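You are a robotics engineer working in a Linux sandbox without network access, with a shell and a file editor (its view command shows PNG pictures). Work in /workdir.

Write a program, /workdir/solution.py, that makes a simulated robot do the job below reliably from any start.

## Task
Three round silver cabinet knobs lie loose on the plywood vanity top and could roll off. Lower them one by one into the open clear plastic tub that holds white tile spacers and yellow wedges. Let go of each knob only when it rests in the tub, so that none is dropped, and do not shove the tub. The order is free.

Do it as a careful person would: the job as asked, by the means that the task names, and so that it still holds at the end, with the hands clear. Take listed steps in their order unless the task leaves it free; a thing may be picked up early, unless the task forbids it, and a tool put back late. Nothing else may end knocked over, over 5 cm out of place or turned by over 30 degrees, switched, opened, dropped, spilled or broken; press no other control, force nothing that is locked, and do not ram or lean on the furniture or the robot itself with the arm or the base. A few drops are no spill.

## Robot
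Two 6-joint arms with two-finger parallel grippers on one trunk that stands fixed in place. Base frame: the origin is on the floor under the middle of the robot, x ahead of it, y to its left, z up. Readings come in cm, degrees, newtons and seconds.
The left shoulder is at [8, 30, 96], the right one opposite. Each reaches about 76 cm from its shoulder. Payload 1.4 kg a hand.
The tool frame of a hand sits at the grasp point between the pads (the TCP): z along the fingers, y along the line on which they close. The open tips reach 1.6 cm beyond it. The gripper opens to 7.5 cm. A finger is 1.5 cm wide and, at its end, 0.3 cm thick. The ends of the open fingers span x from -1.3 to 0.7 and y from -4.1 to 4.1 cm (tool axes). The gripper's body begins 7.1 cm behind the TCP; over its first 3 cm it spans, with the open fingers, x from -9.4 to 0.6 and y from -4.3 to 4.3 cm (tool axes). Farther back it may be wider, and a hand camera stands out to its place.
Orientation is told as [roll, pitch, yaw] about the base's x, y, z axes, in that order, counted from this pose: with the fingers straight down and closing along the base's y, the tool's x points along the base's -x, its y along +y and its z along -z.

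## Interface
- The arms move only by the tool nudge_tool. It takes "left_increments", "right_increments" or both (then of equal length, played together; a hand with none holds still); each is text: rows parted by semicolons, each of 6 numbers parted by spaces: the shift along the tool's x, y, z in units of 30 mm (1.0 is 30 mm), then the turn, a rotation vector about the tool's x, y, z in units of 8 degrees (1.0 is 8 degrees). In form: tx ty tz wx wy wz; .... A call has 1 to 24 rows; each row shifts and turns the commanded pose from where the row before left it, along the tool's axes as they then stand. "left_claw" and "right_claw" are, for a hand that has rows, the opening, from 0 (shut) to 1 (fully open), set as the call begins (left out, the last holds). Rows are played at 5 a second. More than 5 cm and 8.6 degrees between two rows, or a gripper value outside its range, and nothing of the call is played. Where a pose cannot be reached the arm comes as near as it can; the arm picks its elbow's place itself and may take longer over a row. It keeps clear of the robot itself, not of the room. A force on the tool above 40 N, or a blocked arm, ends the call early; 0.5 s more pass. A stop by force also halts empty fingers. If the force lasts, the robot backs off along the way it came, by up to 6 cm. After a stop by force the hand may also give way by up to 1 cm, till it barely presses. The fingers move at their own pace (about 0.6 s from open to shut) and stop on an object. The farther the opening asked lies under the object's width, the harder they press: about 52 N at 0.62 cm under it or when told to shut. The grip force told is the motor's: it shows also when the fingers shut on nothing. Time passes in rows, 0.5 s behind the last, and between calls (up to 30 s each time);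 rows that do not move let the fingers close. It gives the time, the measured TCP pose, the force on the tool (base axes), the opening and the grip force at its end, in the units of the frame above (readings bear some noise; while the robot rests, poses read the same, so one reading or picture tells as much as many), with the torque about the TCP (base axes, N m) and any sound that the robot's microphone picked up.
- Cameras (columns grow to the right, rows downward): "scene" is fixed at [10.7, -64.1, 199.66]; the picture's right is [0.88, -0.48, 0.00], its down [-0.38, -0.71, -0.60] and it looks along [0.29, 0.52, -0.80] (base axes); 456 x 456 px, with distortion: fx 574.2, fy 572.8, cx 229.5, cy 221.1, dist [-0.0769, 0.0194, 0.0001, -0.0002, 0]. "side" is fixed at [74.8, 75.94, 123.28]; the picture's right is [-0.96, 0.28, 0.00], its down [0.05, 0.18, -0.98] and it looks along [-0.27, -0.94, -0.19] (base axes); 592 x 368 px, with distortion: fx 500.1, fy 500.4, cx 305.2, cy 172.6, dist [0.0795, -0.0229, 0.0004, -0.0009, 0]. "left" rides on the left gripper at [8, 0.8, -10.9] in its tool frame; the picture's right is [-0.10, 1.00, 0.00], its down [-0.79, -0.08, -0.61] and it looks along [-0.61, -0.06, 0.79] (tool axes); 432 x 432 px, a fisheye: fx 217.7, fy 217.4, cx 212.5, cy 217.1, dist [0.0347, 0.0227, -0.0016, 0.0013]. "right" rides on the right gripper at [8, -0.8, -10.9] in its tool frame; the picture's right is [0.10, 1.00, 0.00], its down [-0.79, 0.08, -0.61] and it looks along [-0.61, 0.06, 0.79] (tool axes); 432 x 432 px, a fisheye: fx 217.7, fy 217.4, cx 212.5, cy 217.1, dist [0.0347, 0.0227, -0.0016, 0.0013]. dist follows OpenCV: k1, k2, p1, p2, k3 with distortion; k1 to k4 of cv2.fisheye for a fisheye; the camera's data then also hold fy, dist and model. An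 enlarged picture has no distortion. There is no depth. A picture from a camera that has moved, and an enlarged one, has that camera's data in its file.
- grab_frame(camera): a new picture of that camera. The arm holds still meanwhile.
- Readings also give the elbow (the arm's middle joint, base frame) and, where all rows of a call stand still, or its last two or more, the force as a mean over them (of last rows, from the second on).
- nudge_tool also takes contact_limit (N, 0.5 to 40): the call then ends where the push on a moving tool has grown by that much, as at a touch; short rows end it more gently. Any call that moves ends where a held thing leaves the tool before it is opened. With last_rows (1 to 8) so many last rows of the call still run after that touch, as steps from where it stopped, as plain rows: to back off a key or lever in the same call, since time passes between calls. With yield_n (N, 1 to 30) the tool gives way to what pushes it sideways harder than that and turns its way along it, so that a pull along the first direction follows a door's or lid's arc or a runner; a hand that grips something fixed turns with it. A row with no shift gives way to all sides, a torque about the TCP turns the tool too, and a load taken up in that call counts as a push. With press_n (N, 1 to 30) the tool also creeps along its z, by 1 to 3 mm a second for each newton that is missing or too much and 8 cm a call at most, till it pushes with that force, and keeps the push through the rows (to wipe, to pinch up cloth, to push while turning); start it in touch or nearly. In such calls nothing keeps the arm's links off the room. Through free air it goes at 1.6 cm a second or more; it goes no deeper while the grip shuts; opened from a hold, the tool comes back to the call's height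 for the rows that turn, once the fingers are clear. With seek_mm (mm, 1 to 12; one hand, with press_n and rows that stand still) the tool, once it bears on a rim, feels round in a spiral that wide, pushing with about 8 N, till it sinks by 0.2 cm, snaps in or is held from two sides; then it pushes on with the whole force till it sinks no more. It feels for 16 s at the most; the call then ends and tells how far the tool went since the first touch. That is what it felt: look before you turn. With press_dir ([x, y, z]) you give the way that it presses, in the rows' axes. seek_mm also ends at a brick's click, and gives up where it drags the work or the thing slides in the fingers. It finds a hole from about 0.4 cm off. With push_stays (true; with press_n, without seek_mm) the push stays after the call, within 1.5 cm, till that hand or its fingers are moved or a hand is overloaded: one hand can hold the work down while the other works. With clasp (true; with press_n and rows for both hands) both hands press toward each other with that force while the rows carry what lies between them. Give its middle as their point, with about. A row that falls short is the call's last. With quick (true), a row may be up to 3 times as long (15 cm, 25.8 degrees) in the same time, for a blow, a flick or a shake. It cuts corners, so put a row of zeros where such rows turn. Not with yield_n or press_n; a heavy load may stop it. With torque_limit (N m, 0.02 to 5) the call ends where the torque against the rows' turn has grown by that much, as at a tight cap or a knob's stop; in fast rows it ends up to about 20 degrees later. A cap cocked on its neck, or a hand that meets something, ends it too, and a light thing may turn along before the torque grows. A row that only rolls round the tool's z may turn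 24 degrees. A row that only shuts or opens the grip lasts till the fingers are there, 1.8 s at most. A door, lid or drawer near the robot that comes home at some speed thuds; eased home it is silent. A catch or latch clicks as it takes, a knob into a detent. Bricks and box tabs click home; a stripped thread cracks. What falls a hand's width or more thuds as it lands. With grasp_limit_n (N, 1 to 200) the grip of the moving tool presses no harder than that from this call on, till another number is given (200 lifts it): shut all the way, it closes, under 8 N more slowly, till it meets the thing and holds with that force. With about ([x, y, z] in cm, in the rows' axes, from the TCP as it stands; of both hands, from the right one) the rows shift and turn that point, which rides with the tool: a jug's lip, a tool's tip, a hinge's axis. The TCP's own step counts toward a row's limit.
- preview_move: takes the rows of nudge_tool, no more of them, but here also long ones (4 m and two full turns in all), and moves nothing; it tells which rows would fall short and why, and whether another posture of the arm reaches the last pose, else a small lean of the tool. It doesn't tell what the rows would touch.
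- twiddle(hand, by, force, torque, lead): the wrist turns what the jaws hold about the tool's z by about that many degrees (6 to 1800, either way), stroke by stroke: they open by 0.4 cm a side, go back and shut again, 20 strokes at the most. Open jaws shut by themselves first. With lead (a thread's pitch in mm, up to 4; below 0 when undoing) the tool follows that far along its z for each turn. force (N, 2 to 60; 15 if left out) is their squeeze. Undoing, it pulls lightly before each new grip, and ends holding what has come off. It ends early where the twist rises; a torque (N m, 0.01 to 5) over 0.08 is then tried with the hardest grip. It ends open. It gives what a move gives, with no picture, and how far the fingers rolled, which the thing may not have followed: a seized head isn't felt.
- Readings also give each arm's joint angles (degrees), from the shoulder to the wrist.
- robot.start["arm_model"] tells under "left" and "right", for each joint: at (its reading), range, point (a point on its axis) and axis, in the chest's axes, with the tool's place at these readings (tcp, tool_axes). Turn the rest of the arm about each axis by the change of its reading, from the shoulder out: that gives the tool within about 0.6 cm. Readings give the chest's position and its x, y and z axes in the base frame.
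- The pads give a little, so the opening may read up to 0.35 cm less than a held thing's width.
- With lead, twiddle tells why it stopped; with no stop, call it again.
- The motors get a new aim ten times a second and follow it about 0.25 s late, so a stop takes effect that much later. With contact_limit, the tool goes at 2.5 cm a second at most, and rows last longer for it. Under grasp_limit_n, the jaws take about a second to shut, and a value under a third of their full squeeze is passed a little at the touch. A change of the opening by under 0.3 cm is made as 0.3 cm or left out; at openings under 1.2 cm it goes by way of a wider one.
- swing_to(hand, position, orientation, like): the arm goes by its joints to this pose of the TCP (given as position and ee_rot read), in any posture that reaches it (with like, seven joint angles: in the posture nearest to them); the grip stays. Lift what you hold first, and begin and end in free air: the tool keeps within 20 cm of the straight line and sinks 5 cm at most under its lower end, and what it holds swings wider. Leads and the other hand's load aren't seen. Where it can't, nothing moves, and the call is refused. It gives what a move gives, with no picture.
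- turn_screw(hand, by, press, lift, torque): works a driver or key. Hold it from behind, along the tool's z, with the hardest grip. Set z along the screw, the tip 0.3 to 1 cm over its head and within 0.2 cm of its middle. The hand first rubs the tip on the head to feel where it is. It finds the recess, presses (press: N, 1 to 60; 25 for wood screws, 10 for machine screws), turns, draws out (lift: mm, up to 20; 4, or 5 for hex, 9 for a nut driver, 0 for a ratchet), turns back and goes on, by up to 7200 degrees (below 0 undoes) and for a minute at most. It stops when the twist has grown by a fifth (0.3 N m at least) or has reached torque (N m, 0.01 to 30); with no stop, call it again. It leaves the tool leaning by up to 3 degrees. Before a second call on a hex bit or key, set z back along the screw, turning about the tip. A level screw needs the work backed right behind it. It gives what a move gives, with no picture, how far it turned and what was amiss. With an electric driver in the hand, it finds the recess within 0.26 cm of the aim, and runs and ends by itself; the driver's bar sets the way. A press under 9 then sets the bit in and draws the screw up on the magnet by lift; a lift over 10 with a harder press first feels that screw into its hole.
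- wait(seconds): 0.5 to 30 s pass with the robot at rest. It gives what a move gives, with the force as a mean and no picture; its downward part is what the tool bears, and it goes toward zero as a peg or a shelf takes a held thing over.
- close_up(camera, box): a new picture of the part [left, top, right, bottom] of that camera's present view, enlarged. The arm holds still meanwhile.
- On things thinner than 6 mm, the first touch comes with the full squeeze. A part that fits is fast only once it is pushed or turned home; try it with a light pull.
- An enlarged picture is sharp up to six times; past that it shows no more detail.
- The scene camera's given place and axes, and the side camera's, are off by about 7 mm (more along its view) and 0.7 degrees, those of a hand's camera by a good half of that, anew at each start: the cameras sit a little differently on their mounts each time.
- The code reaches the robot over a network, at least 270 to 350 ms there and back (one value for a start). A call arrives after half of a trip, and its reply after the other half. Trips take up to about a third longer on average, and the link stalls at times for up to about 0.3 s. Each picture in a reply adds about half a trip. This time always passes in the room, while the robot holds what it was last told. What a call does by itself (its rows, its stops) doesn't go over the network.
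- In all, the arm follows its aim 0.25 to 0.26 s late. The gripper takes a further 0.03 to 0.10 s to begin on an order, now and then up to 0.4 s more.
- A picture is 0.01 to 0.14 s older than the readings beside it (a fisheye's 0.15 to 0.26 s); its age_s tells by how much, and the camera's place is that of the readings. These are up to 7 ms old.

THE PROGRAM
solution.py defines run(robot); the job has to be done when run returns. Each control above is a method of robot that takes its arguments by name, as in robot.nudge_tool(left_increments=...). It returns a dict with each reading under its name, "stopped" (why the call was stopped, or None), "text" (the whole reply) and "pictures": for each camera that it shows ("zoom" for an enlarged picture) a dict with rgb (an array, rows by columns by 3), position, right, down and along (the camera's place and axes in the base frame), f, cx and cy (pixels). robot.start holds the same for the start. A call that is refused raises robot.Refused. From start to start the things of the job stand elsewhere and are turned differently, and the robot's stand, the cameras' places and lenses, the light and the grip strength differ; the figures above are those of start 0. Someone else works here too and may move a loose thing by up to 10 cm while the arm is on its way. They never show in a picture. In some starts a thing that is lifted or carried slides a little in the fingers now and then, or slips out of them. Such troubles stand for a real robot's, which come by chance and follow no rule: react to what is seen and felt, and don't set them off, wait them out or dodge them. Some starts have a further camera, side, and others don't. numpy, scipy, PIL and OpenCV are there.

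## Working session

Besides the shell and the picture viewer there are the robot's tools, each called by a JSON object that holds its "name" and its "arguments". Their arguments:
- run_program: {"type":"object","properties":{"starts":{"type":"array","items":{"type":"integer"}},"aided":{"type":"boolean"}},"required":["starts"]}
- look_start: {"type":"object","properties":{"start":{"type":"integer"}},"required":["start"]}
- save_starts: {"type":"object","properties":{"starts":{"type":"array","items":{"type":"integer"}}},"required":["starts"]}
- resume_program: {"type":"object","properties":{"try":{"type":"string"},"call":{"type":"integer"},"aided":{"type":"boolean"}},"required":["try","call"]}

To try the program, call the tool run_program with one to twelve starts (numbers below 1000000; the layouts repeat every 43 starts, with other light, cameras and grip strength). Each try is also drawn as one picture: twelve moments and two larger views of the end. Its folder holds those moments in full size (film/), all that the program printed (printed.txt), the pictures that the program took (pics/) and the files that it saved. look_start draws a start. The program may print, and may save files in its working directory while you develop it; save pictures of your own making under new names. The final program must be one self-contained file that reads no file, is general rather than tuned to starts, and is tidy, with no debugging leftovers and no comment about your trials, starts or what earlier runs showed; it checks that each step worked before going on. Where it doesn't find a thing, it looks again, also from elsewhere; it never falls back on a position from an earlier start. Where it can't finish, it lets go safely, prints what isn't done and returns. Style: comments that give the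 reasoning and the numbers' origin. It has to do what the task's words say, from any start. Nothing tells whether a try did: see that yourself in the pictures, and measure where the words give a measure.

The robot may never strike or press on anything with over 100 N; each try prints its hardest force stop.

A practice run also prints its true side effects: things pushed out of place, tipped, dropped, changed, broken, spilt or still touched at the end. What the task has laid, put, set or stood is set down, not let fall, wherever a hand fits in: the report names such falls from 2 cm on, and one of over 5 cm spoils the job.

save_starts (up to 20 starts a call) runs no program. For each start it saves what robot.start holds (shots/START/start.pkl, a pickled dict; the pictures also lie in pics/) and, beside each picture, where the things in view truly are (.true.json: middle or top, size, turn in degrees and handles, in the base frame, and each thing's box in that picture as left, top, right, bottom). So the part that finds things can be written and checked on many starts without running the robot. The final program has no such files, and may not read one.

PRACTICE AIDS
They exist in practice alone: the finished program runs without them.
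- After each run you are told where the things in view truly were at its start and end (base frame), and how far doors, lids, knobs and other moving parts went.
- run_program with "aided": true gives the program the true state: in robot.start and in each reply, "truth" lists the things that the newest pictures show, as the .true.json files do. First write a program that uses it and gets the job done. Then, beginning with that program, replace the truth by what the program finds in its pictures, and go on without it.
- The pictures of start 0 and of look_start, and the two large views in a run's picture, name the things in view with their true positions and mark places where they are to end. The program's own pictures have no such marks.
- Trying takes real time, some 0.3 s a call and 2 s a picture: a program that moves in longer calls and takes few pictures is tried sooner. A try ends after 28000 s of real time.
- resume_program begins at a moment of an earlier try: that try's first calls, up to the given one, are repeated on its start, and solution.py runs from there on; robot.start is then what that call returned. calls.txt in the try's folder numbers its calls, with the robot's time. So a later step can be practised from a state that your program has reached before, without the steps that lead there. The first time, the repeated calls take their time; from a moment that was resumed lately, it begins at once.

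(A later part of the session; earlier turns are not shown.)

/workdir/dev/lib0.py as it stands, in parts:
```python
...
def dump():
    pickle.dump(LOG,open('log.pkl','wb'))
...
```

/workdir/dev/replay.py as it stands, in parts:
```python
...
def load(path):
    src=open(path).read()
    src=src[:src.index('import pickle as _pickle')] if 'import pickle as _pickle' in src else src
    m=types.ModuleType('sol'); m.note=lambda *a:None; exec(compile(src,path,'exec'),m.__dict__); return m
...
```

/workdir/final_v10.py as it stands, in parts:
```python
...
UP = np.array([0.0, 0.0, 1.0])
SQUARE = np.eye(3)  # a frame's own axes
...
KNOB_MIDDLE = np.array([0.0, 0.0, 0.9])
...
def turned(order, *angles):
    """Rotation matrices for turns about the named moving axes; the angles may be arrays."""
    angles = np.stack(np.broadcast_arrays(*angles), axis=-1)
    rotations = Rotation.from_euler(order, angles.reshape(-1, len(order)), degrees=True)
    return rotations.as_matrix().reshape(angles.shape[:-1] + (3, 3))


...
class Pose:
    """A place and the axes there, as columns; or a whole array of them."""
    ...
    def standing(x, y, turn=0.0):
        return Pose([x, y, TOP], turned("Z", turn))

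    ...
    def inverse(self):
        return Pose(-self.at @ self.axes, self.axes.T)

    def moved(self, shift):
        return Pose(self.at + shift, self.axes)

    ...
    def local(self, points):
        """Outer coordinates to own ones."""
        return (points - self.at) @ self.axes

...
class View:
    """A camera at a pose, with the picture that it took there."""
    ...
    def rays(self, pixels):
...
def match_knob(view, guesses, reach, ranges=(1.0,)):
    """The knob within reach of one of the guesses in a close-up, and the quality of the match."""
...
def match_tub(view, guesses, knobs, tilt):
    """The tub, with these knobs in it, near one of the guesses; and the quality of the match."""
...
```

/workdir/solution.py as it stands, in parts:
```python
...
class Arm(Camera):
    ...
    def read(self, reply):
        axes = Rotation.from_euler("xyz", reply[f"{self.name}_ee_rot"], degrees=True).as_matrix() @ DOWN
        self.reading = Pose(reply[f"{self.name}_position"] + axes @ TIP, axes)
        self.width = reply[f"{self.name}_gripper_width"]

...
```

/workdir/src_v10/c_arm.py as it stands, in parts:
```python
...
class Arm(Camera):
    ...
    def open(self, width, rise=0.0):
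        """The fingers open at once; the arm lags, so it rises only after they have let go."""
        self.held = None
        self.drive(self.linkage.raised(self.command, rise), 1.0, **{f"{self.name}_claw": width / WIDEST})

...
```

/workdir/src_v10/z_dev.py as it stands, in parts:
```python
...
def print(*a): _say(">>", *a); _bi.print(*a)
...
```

```bash
cd /workdir; ls runs/076_start1076/pics | grep png | tr '\n' ' '; echo; awk '{printf "%s:%s:%s ", $1,$2,substr($4,1,1)}' runs/076_start1076/calls.txt
```

```text
000_left.png 000_right.png 000_scene.png 000_side.png 001_zoom.png 006_zoom.png 011_scene.png 012_zoom.png 013_zoom.png 014_zoom.png 015_zoom.png 016_zoom.png 017_zoom.png 019_zoom.png 020_zoom.png 025_right.png 026_zoom.png 028_right.png 030_zoom.png 031_zoom.png 033_zoom.png 036_zoom.png 039_zoom.png 045_zoom.png 051_scene.png 052_zoom.png 053_zoom.png 054_zoom.png 055_zoom.png 056_zoom.png 057_zoom.png 059_zoom.png 060_zoom.png 064_zoom.png 066_zoom.png 068_zoom.png 072_zoom.png 075_zoom.png 081_zoom.png 086_zoom.png 087_left.png 090_left.png 093_left.png 096_left.png 097_zoom.png 108_zoom.png 114_scene.png 115_zoom.png 116_zoom.png 117_zoom.png 118_zoom.png 119_zoom.png 120_zoom.png 121_zoom.png 125_zoom.png 126_zoom.png 131_zoom.png 133_zoom.png 135_zoom.png 141_zoom.png 146_zoom.png 147_left.png 150_left.png 153_left.png 155_left.png 156_zoom.png 171_zoom.png 172_zoom.png 175_scene.png 176_zoom.png 177_zoom.png 178_zoom.png 179_zoom.png 180_zoom.png 181_zoom.png 182_zoom.png 183_zoom.png 184_zoom.png 185_zoom.png 186_zoom.png 187_zoom.png 188_zoom.png 190_zoom.png 191_zoom.png 194_left.png 197_left.png 198_zoom.png 201_zoom.png 203_zoom.png 211_zoom.png 216_zoom.png 219_zoom.png 225_zoom.png 229_zoom.png 230_left.png 234_left.png 241_left.png 243_left.png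 244_zoom.png 261_zoom.png 265_scene.png 266_zoom.png 267_zoom.png 268_zoom.png 
1:0.2:c 2:2.0:n 3:3.9:n 4:7.3:n 5:7.9:c 6:9.7:n 7:11.5:n 8:14.8:n 9:15.1:g 10:15.7:c 11:16.5:c 12:17.8:c 13:18.7:c 14:19.6:c 15:20.4:c 16:21.2:c 17:22.0:c 18:25.0:n 19:30.0:n 20:31.8:n 21:32.1:g 22:32.9:c 23:34.9:n 24:35.2:g 25:35.9:c 26:36.7:c 27:38.5:n 28:38.8:c 29:40.3:n 30:40.6:c 31:42.2:n 32:43.4:n 33:43.7:c 34:46.4:n 35:47.9:n 36:49.3:n 37:50.5:n 38:50.9:c 39:55.8:n 40:57.5:n 41:62.4:n 42:62.7:g 43:63.4:c 44:64.1:c 45:65.1:c 46:66.0:c 47:66.9:c 48:67.8:c 49:68.7:c 50:69.5:c 51:72.9:n 52:77.6:n 53:77.9:c 54:78.8:c 55:80.8:n 56:81.2:c 57:82.9:n 58:83.9:n 59:84.2:c 60:85.8:n 61:86.9:n 62:87.2:c 63:89.9:n 64:91.3:n 65:93.0:n 66:94.2:n 67:94.5:c 68:99.2:n 69:100.4:n 70:103.4:n 71:103.7:c 72:104.3:g 73:109.3:n 74:109.7:g 75:112.5:n 76:114.1:n 77:114.5:g 78:116.3:n 79:116.6:g 80:117.3:c 81:119.0:n 82:120.0:n 83:121.1:n 84:122.1:n 85:123.4:n 86:124.4:n 87:125.5:n 88:127.0:n 89:129.4:n 90:129.8:c 91:132.1:n 92:134.6:n 93:139.7:n 94:140.0:g 95:140.6:c 96:141.4:c 97:142.4:c 98:143.3:c 99:144.3:c 100:145.2:c 101:146.1:c 102:149.1:n 103:154.6:n 104:154.9:c 105:155.6:c 106:157.7:n 107:158.7:n 108:159.8:n 109:160.1:c 110:161.8:n 111:162.1:c 112:163.7:n 113:164.0:c 114:167.1:n 115:168.5:n 116:169.9:n 117:171.2:n 118:171.6:c 119:176.6:n 120:178.9:n 121:180.1:n 122:180.4:c 123:181.0:g 124:186.4:n 125:186.7:g 126:188.5:n 127:190.1:n 128:190.4:g 129:192.3:n 130:192.7:g 131:193.4:c 132:195.1:n 133:196.4:n 134:197.5:n 135:198.6:n 136:199.8:n 137:200.8:n 138:201.9:n 139:202.9:n 140:203.9:n 141:205.0:n 142:206.5:n 143:209.0:n 144:209.3:c 145:209.8:c 146:213.4:n 147:218.8:n 148:219.2:g 149:219.8:c 150:220.7:c 151:221.8:c 152:222.7:c 153:223.7:c 154:224.7:c 155:225.6:c 156:226.6:c 157:227.5:c 158:228.5:c 159:229.4:c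 160:230.4:c 161:231.4:c 162:232.4:c 163:233.3:c 164:236.7:n 165:242.2:n 166:242.5:g 167:244.2:n 168:244.6:g 169:245.3:c 170:247.5:n 171:248.6:n 172:248.9:c 173:250.4:n 174:250.7:c 175:252.3:n 176:253.3:n 177:254.3:n 178:255.4:n 179:256.4:n 180:257.5:n 181:257.8:c 182:259.5:n 183:260.9:n 184:262.1:n 185:263.4:n 186:263.7:c 187:265.0:n 188:266.0:n 189:266.4:c 190:269.3:n 191:270.7:n 192:272.4:n 193:273.6:n 194:273.9:c 195:278.7:n 196:280.5:n 197:281.8:n 198:282.1:c 199:282.7:g 200:287.9:n 201:289.1:n 202:289.4:g 203:291.4:n 204:292.8:n 205:294.0:n 206:295.2:n 207:296.5:n 208:297.7:n 209:298.0:g 210:300.2:n 211:300.5:g 212:301.3:c 213:303.0:n 214:304.4:n 215:305.4:n 216:306.4:n 217:307.6:n 218:308.6:n 219:309.7:n 220:310.7:n 221:311.7:n 222:312.8:n 223:313.8:n 224:314.8:n 225:316.4:n 226:318.9:n 227:320.1:n 228:320.4:c 229:323.4:n 230:328.9:n 231:329.2:g 232:329.9:c 233:330.7:c 234:332.1:c 
```

View /workdir/runs/076_start1076/film.png

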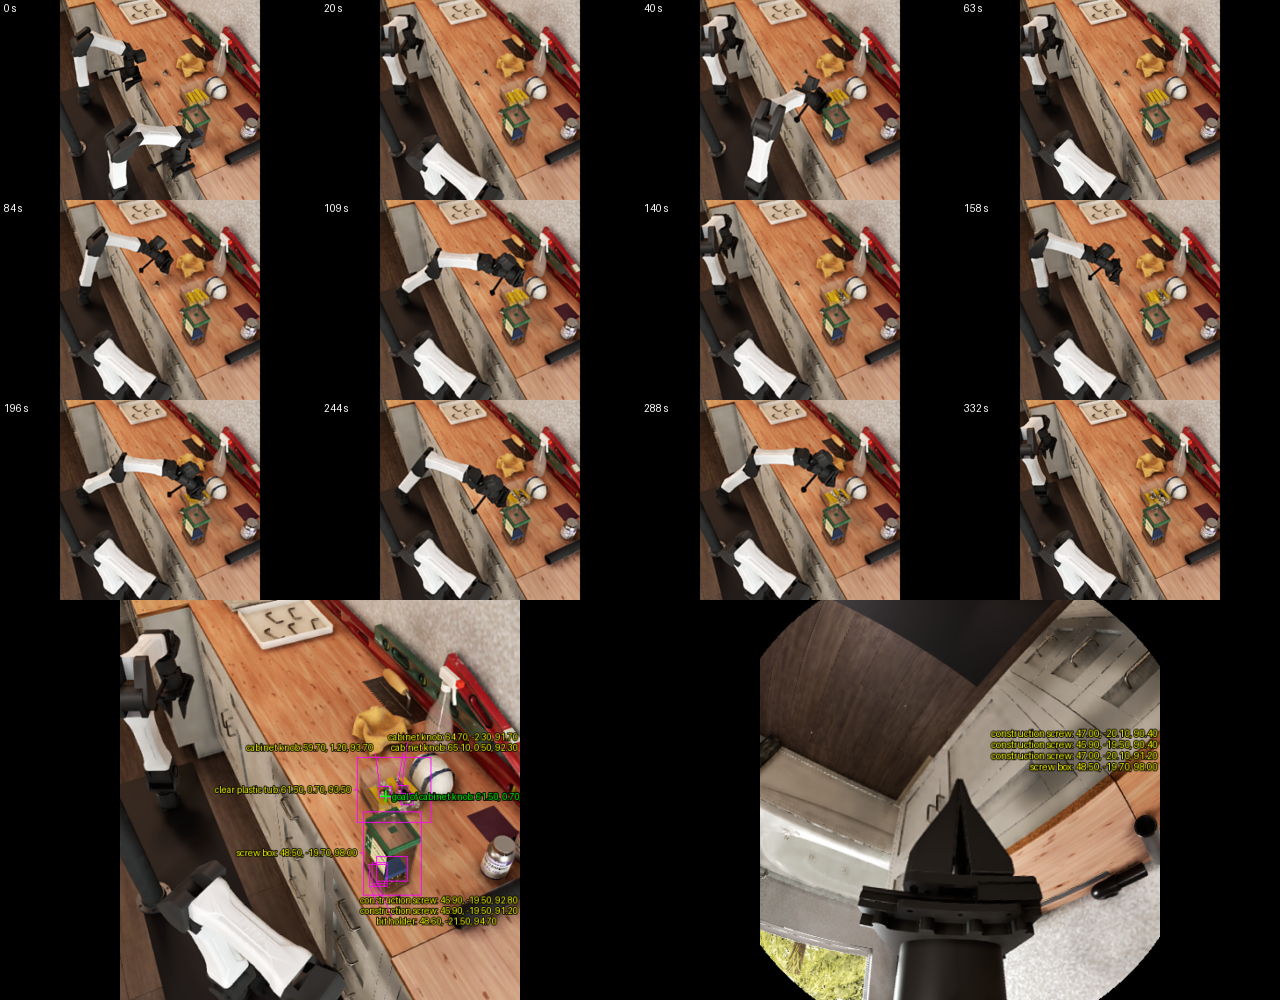

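```bash
cd /workdir && python - <<'E'
import cv2,numpy as np,json
d='runs/076_start1076/pics/'
names=['013_zoom','053_zoom','096_left','108_zoom','116_zoom','155_left','156_zoom','172_zoom','177_zoom','243_left','261_zoom','267_zoom']
ims=[]
for n in names:
    im=cv2.resize(cv2.imread(d+n+'.png'),(440,440)); cv2.putText(im,n,(5,20),0,0.6,(0,255,0),2); ims.append(im)
cv2.imwrite('v/a.png',np.vstack([np.hstack(ims[i:i+4]) for i in range(0,12,4)]))
E
```

```text
(no output)
```

View /workdir/v/a.png

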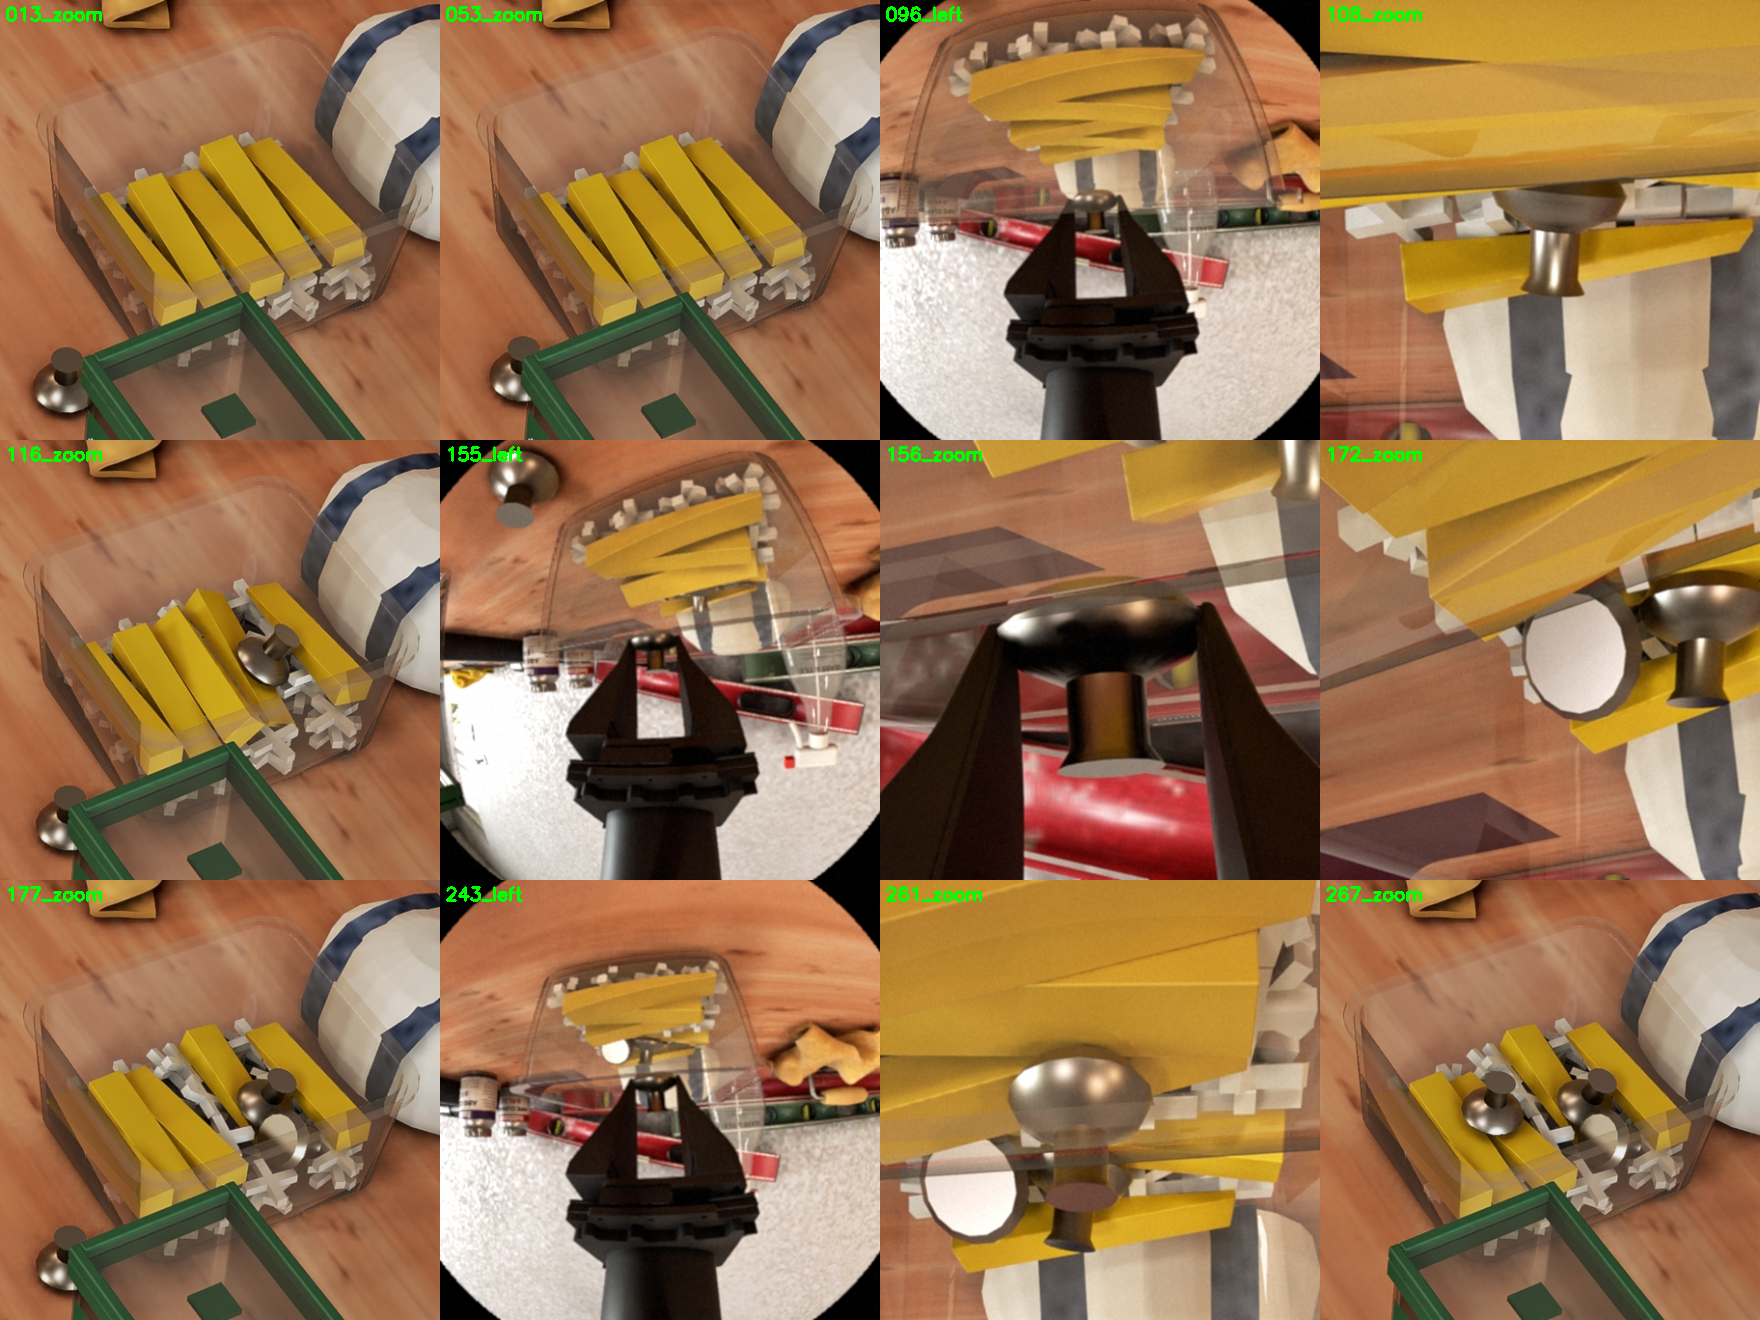

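```bash
cd /workdir && cat > dev/wd.py <<'E'
import glob,pickle,numpy as np,sys
np.set_printoptions(precision=2,suppress=True,linewidth=200)
W=np.array([(-0.45,-4.82),(0.37,-2.4),(0,0),(-0.37,2.4),(-0.25,4.8)])
def loc(tub,c):
    a=np.radians(tub['yaw']); d=np.array(c[:2])-tub['centre'][:2]
    return np.array([np.cos(a)*d[0]+np.sin(a)*d[1],-np.sin(a)*d[0]+np.cos(a)*d[1]])
def state(T,tub):
    ws=[t for t in T if 'wedge' in t['name']]
    out={}
    for t in ws:
        p=loc(tub,t['centre']); k=np.abs(W[:,1]-p[1]).argmin()
        out[k]=(np.linalg.norm(p-W[k]),t.get('tilt',0))
    return out
rows=[]
for d in sorted(glob.glob('runs/0[4-7]*')):
    if int(d[5:8])<int(sys.argv[1]): continue
    try: L=pickle.load(open(d+'/log.pkl','rb'))
    except Exception: continue
    tub=None; pre={}; prek=None; n=0; cur=None; low=[]; spot=None
    for e in L:
        if e[0]=='note':
            if e[1]=='drop': spot=e[2][0]; hand=e[2][1]; low=[]
            if e[1]=='lower': low.append(e[2])
            if e[1]=='opened' and tub is not None:
                cur=dict(run=d[5:],n=n,spot=spot,pre=dict(pre),post={},low=low,knobs=None,prek=prek,hand=hand,tub=tub); rows.append(cur); n+=1
            if e[1]=='task': cur=None
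            continue
        T=e[2].get('truth') if e[2].get('pictures') else None
        if not T: continue
        t=[t for t in T if 'tub' in t['name']]
        if t: tub=t[0]
        if tub is None: continue
        s=state(T,tub); pre.update(s)
        ks=[t for t in T if 'knob' in t['name'] and np.abs(loc(tub,t['centre'])).max()<7]
        if ks: prek=max(ks,key=lambda t:t['centre'][2]); prek=(loc(tub,prek['centre']),prek['centre'][2])
        if cur is not None:
            cur['post'].update(s)
            if ks: cur['knobs']=[(loc(tub,k['centre']),k['centre'][2],k.get('tilt')) for k in ks]
pickle.dump(rows,open('dev/wd.pkl','wb')); print(len(rows))
E
OMP_NUM_THREADS=1 python dev/wd.py 48; python - <<'E'
import pickle,numpy as np
np.set_printoptions(precision=2,suppress=True,linewidth=200)
R=pickle.load(open('/workdir/dev/wd.pkl','rb'))
out=[]
for r in R:
    dis=max([r['post'][k][0]-r['pre'].get(k,(0,0))[0] for k in r['post']] or [0]); tl=max([r['post'][k][1]-r['pre'].get(k,(0,0))[1] for k in r['post']] or [0])
    pre=max([v[0] for v in r['pre'].values()] or [0])
    g=[l[2] for l in r['low']]
    out.append((r['spot'][1],r['spot'][0],r['run'],r['n'],dis,tl,pre,g[-1] if g else 9,r['prek']))
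out.sort(key=lambda o:(round(o[0],1),o[1]))
for o in out: print('%5.1f %5.2f %-16s n%d dis %.1f tilt %2d pre %.1f gap %5.2f'%o[:8],o[8][0],'***' if o[4]>0.6 or o[5]>12 else '')
E
```

```text
64
 -4.0 -1.50 066_start197     n1 dis 0.3 tilt 27 pre 0.2 gap -0.23 [-1.35 -3.62] ***
 -4.0 -1.50 069_start124     n1 dis 0.2 tilt  0 pre 0.8 gap -0.35 [-1.36 -4.03] 
 -4.0 -0.75 069_start38      n2 dis 0.2 tilt  0 pre 0.2 gap -0.25 [-0.55 -3.98] 
 -3.2 -0.75 069_start81      n2 dis 0.1 tilt  0 pre 0.1 gap -0.08 [-0.61 -3.17] 
 -3.2  0.00 062_start108     n1 dis 0.1 tilt  0 pre 0.4 gap  0.36 [ 0.2  -3.09] 
 -3.2  0.00 062_start118     n1 dis 0.1 tilt  0 pre 0.1 gap  0.04 [ 0.4 -3.2] 
 -3.2  0.00 062_start236     n2 dis 0.1 tilt  0 pre 0.6 gap  0.03 [-0.19 -3.2 ] 
 -3.2  0.00 066_start143     n1 dis 0.1 tilt  0 pre 0.2 gap -0.12 [-0.09 -3.52] 
 -3.2  0.00 075_start1021    n1 dis 0.2 tilt  0 pre 0.1 gap -0.00 [ 0.2 -3.1] 
 -3.2  0.00 075_start1035    n1 dis 0.1 tilt  0 pre 0.4 gap -0.02 [-0.15 -3.08] 
 -3.2  0.75 062_start161     n2 dis 0.0 tilt  0 pre 0.3 gap -0.01 [ 0.9 -3.1] 
 -3.2  0.75 066_start145     n1 dis 0.1 tilt  1 pre 0.1 gap -0.23 [ 0.71 -3.43] 
 -2.4  0.00 075_start27      n0 dis 0.1 tilt  0 pre 0.1 gap -0.33 [ 0.21 -2.71] 
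 -0.8 -0.75 066_start163     n2 dis 0.1 tilt  0 pre 1.4 gap -0.12 [-0.86 -1.03] 
 -0.8 -0.75 069_start124     n2 dis 0.1 tilt  0 pre 0.8 gap  0.04 [-0.77 -0.76] 
 -0.8 -0.75 071_start1023    n1 dis 0.0 tilt  0 pre 0.2 gap -0.09 [-0.66 -1.02] 
 -0.8 -0.75 075_start1023    n2 dis 0.0 tilt  0 pre 0.5 gap -0.11 [-0.75 -1.04] 
 -0.8 -0.75 075_start1032    n0 dis 0.0 tilt  0 pre 0.0 gap  0.07 [-0.84 -0.86] 
 -0.8  0.00 066_start157     n1 dis 0.1 tilt  0 pre 0.1 gap -0.15 [ 0.2 -0.8] 
 -0.8  0.00 075_start25      n2 dis 0.3 tilt  0 pre 0.4 gap -0.14 [-0.1  -0.59] 
 -0.0  0.00 066_start197     n2 dis 0.6 tilt  0 pre 0.3 gap  0.00 [-0.34  0.36] 
 -0.0  0.00 069_start38      n1 dis 0.1 tilt  0 pre 0.2 gap -0.08 [ 0.22 -0.06] 
 -0.0  2.25 062_start108     n0 dis 0.4 tilt  0 pre 0.1 gap -0.10 [2.15 0.18] 
 -0.0  2.25 066_start143     n0 dis 0.2 tilt  0 pre 0.1 gap -0.07 [ 2.13 -0.22] 
 -0.0  3.00 062_start118     n0 dis 0.1 tilt  0 pre 0.1 gap -0.06 [3.  0.1] 
 -0.0  3.00 062_start120     n0 dis 0.1 tilt  0 pre 0.1 gap -0.40 [ 2.7 -0.1] 
 -0.0  3.00 062_start161     n0 dis 0.0 tilt  0 pre 0.1 gap  0.01 [3.2 0.1] 
 -0.0  3.00 062_start163     n0 dis 0.3 tilt  0 pre 0.1 gap -0.20 [ 2.61 -0.21] 
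 -0.0  3.00 062_start236     n1 dis 0.1 tilt  0 pre 0.6 gap -0.06 [3.06 0.33] 
 -0.0  3.00 066_start145     n0 dis 0.1 tilt  0 pre 0.1 gap -0.18 [ 3.09 -0.31] 
 -0.0  3.00 066_start163     n0 dis 0.2 tilt  0 pre 0.1 gap -0.25 [ 2.91 -0.2 ] 
 -0.0  3.00 071_start1023    n2 dis 0.5 tilt  0 pre 0.2 gap  0.15 [ 2.71 -0.11] 
 -0.0  3.00 075_start1021    n0 dis 0.1 tilt  0 pre 0.1 gap -0.13 [3.  0.1] 
 -0.0  3.00 075_start1023    n0 dis 0.5 tilt  0 pre 0.1 gap -0.08 [ 2.71 -0.16] 
 -0.0  3.00 075_start1035    n0 dis 0.4 tilt  0 pre 0.0 gap -0.42 [ 2.8  -0.09] 
 -0.0  3.00 075_start27      n1 dis 0.6 tilt  0 pre 0.2 gap -0.22 [2.81 0.1 ] 
  0.8 -0.75 062_start118     n2 dis 0.3 tilt  0 pre 0.2 gap -0.00 [-0.7  0.9] 
  0.8 -0.75 062_start161     n1 dis 0.3 tilt  0 pre 0.1 gap  0.04 [-0.5  0.9] 
  0.8 -0.75 075_start1021    n2 dis 0.1 tilt  0 pre 0.3 gap -0.02 [-0.7  0.9] 
  0.8  0.75 069_start81      n1 dis 0.1 tilt  0 pre 0.1 gap -0.03 [0.77 0.76] 
  0.8  2.25 066_start135     n2 dis 0.4 tilt  0 pre 0.1 gap -0.10 [2.47 0.46] 
  1.6 -1.50 062_start108     n2 dis 0.1 tilt  0 pre 0.4 gap  0.14 [-1.37  1.67] 
  1.6 -0.75 075_start1035    n2 dis 0.3 tilt  0 pre 0.4 gap -0.14 [-0.87  1.7 ] 
  1.6 -0.75 075_start27      n2 dis 0.0 tilt  0 pre 0.6 gap -1.03 [-1.17  0.84] 
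  2.4 -3.00 062_start120     n2 dis 0.1 tilt  0 pre 0.1 gap -0.25 [-2.7  2.2] 
  2.4 -3.00 066_start135     n1 dis 0.0 tilt  0 pre 0.1 gap -0.15 [-2.76  2.28] 
  2.4 -3.00 066_start157     n0 dis 0.1 tilt  0 pre 0.1 gap -0.18 [-2.8  2.1] 
  2.4 -3.00 066_start197     n0 dis 0.2 tilt  0 pre 0.0 gap -0.23 [-2.86  2.23] 
  2.4 -3.00 069_start124     n0 dis 0.8 tilt  0 pre 0.1 gap -0.31 [-2.97  2.17] ***
  2.4 -3.00 069_start38      n0 dis 0.2 tilt  0 pre 0.1 gap -0.48 [-2.89  2.29] 
  2.4 -3.00 069_start81      n0 dis 0.0 tilt  0 pre 0.1 gap -0.41 [-2.99  2.27] 
  2.4 -3.00 075_start1023    n1 dis 0.0 tilt  0 pre 0.5 gap -0.20 [-2.51  1.97] 
  2.4 -3.00 075_start25      n0 dis 0.1 tilt  0 pre 0.0 gap -0.26 [-3.04  2.36] 
  2.4 -2.25 062_start163     n1 dis 0.1 tilt 38 pre 1.7 gap -0.21 [-1.85  1.54] ***
  2.4  0.00 062_start236     n0 dis 0.6 tilt  0 pre 0.1 gap -0.06 [0.02 2.62] 
  2.4  0.00 071_start1023    n0 dis 0.2 tilt  0 pre 0.1 gap -0.14 [-0.18  2.2 ] 
  2.4  0.75 066_start145     n2 dis 0.5 tilt  0 pre 0.2 gap -0.04 [0.56 2.72] 
  3.2 -0.75 066_start163     n1 dis 1.2 tilt  0 pre 0.2 gap -0.22 [-0.6   2.78] ***
  3.2  0.00 066_start143     n2 dis 0.3 tilt  0 pre 0.2 gap -0.03 [0.23 3.13] 
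  3.2  0.00 075_start1032    n1 dis 0.4 tilt  0 pre 1.3 gap  0.33 [-0.2   2.79] 
  3.2  0.75 062_start120     n1 dis 0.0 tilt  1 pre 0.1 gap -0.20 [0.9 3.2] 
  3.2  0.75 066_start135     n0 dis 0.1 tilt  0 pre 0.1 gap -0.28 [0.89 2.98] 
  3.2  0.75 066_start157     n2 dis 0.9 tilt  0 pre 0.1 gap -0.02 [0.9 3.1] ***
  3.2  0.75 075_start25      n1 dis 0.3 tilt  0 pre 0.2 gap -0.32 [0.91 2.88] 
```

```bash
cd /workdir && cat > dev/sp76.py <<'E'
import sys,json,cv2,numpy as np
sys.path.insert(0,'/workdir')
from final_v10 import *
np.set_printoptions(precision=2,suppress=True)
def view(d,n):
    j=json.load(open(d+n+'.json')); j['rgb']=cv2.imread(d+n+'.png')[...,::-1]
    if 'f' not in j: j['f']=j['fx']
    return View(j)
d='/workdir/runs/076_start1076/pics/'
for a,b in (('096_left','097_zoom'),('155_left','156_zoom'),('243_left','244_zoom')):
    v=view(d,a); z=view(d,b)
    best=max((match_tub(v,[Pose.standing(61.5+dx,0.7+dy,-90+t).moved(dz*UP)],[],4) for dx,dy,dz,t in ((0,0,0,0),(0,0,1.5,-4),(1,0,1,4),(-1,0,1,0))),key=by_score)
    tub=best[0]
    at=z.pose.at+z.rays(z.size/2)*14.4
    k,q=match_knob(z,[Pose(at-KNOB_MIDDLE,SQUARE)]+[Pose(at-KNOB_MIDDLE,turned('Y',t)) for t in(-15,15)],1.0,(0.9,0.95,1,1.05,1.1))
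    kk=tub.inverse()@k
    print(a,round(best[1],2),round(q,2),'knob in tub',kk.at,'axis',kk.axes[:,2],'cam',tub.local(v.pose.at))
E
OMP_NUM_THREADS=1 python dev/sp76.py; python - <<'E'
import glob,pickle,numpy as np
np.set_printoptions(precision=2,suppress=True,linewidth=200)
seen={}
for d in sorted(glob.glob('/workdir/runs/07[15]*')):
    L=pickle.load(open(d+'/log.pkl','rb')); tub=None
    for e in L:
        if e[0]=='note':
            if e[1]=='lower': break
            continue
        T=e[2].get('truth') if e[2].get('pictures') else None
        if not T: continue
        t=[t for t in T if 'tub' in t['name']]
        if t: tub=t[0]
        if tub is None: continue
        a=np.radians(tub['yaw'])
        for s in T:
            if 'spacer' in s['name'] and s['centre'][2]>91:
                q=np.array(s['centre'][:2])-tub['centre'][:2]; p=np.array([np.cos(a)*q[0]+np.sin(a)*q[1],-np.sin(a)*q[0]+np.cos(a)*q[1]])
                seen.setdefault((round((p[1]+4.7)/3.15),round((p[0]+4.5)/3)),[]).append((*p,s['centre'][2],(s['yaw']-tub['yaw']+45)%90-45,*s['size']))
for k in sorted(seen): print(k,len(seen[k]),np.median(seen[k],axis=0))
E
```

```text
096_left 0.74 0.39 knob in tub [-0.02  2.8   6.54] axis [-0.03 -0.24  0.97] cam [ -1.24 -12.49   8.01]
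155_left 0.47 0.34 knob in tub [3.1  0.52 6.19] axis [0.04 0.02 1.  ] cam [ -3.56 -13.58   9.33]
243_left 0.38 0.39 knob in tub [-0.77 -1.21  6.47] axis [-0.05  0.09  0.99] cam [ -3.01 -15.68  10.58]
(0, 0) 44 [-4.47 -4.75 91.2  -7.    2.8   2.8   0.5 ]
(0, 1) 40 [-1.45 -4.77 91.2   4.    2.8   2.8   0.5 ]
(0, 2) 66 [ 1.55 -4.73 91.2   6.    2.8   2.8   0.5 ]
(0, 3) 57 [ 4.36 -4.8  91.2   3.    2.8   2.8   0.5 ]
(1, 0) 45 [-4.46 -1.65 91.2  -4.    2.8   2.8   0.5 ]
(1, 1) 3 [-1.45 -1.55 91.2  -6.    2.8   2.8   0.5 ]
(1, 2) 5 [ 1.55 -1.55 91.2  -3.    2.8   2.8   0.5 ]
(1, 3) 51 [ 4.4 -1.6 91.2  0.   2.8  2.8  0.5]
(2, 0) 57 [-4.42  1.57 91.2  12.    2.8   2.8   0.5 ]
(2, 2) 7 [ 1.55  1.55 91.2   2.    2.8   2.8   0.5 ]
(2, 3) 26 [ 4.43  1.52 91.2   8.    2.8   2.8   0.5 ]
(3, 0) 55 [-4.4   4.68 91.2   0.    2.8   2.8   0.5 ]
(3, 1) 39 [-1.4  4.8 91.2  3.   2.8  2.8  0.5]
(3, 2) 21 [ 1.44  4.75 91.2   7.    2.8   2.8   0.5 ]
(3, 3) 11 [ 4.37  4.75 91.2  12.    2.8   2.8   0.5 ]
```

```bash
cd /workdir && cmp solution.py final_v10.py && echo same && wc -l solution.py && python3 -c "import ast;ast.parse(open('solution.py').read());print('ok')" && grep -n -i -E "open\(|truth|start [0-9]|debug|todo|trial" solution.py | head
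```

```text
same
1749 solution.py
ok
869:    def open(self, width, rise=0.0):
1513:        arm.open(stance.opening)
1573:        arm.open(RAKE.opening + 1)  # or the knob might stay wedged in the fork
1605:            arm.open(PICK_OPENING)
1647:        arm.open(PICK_OPENING)
1735:        arm.open(RELEASE_OPENING, rise=0.8)  # or the empty fingers would sink on, and lever up a wedge
```

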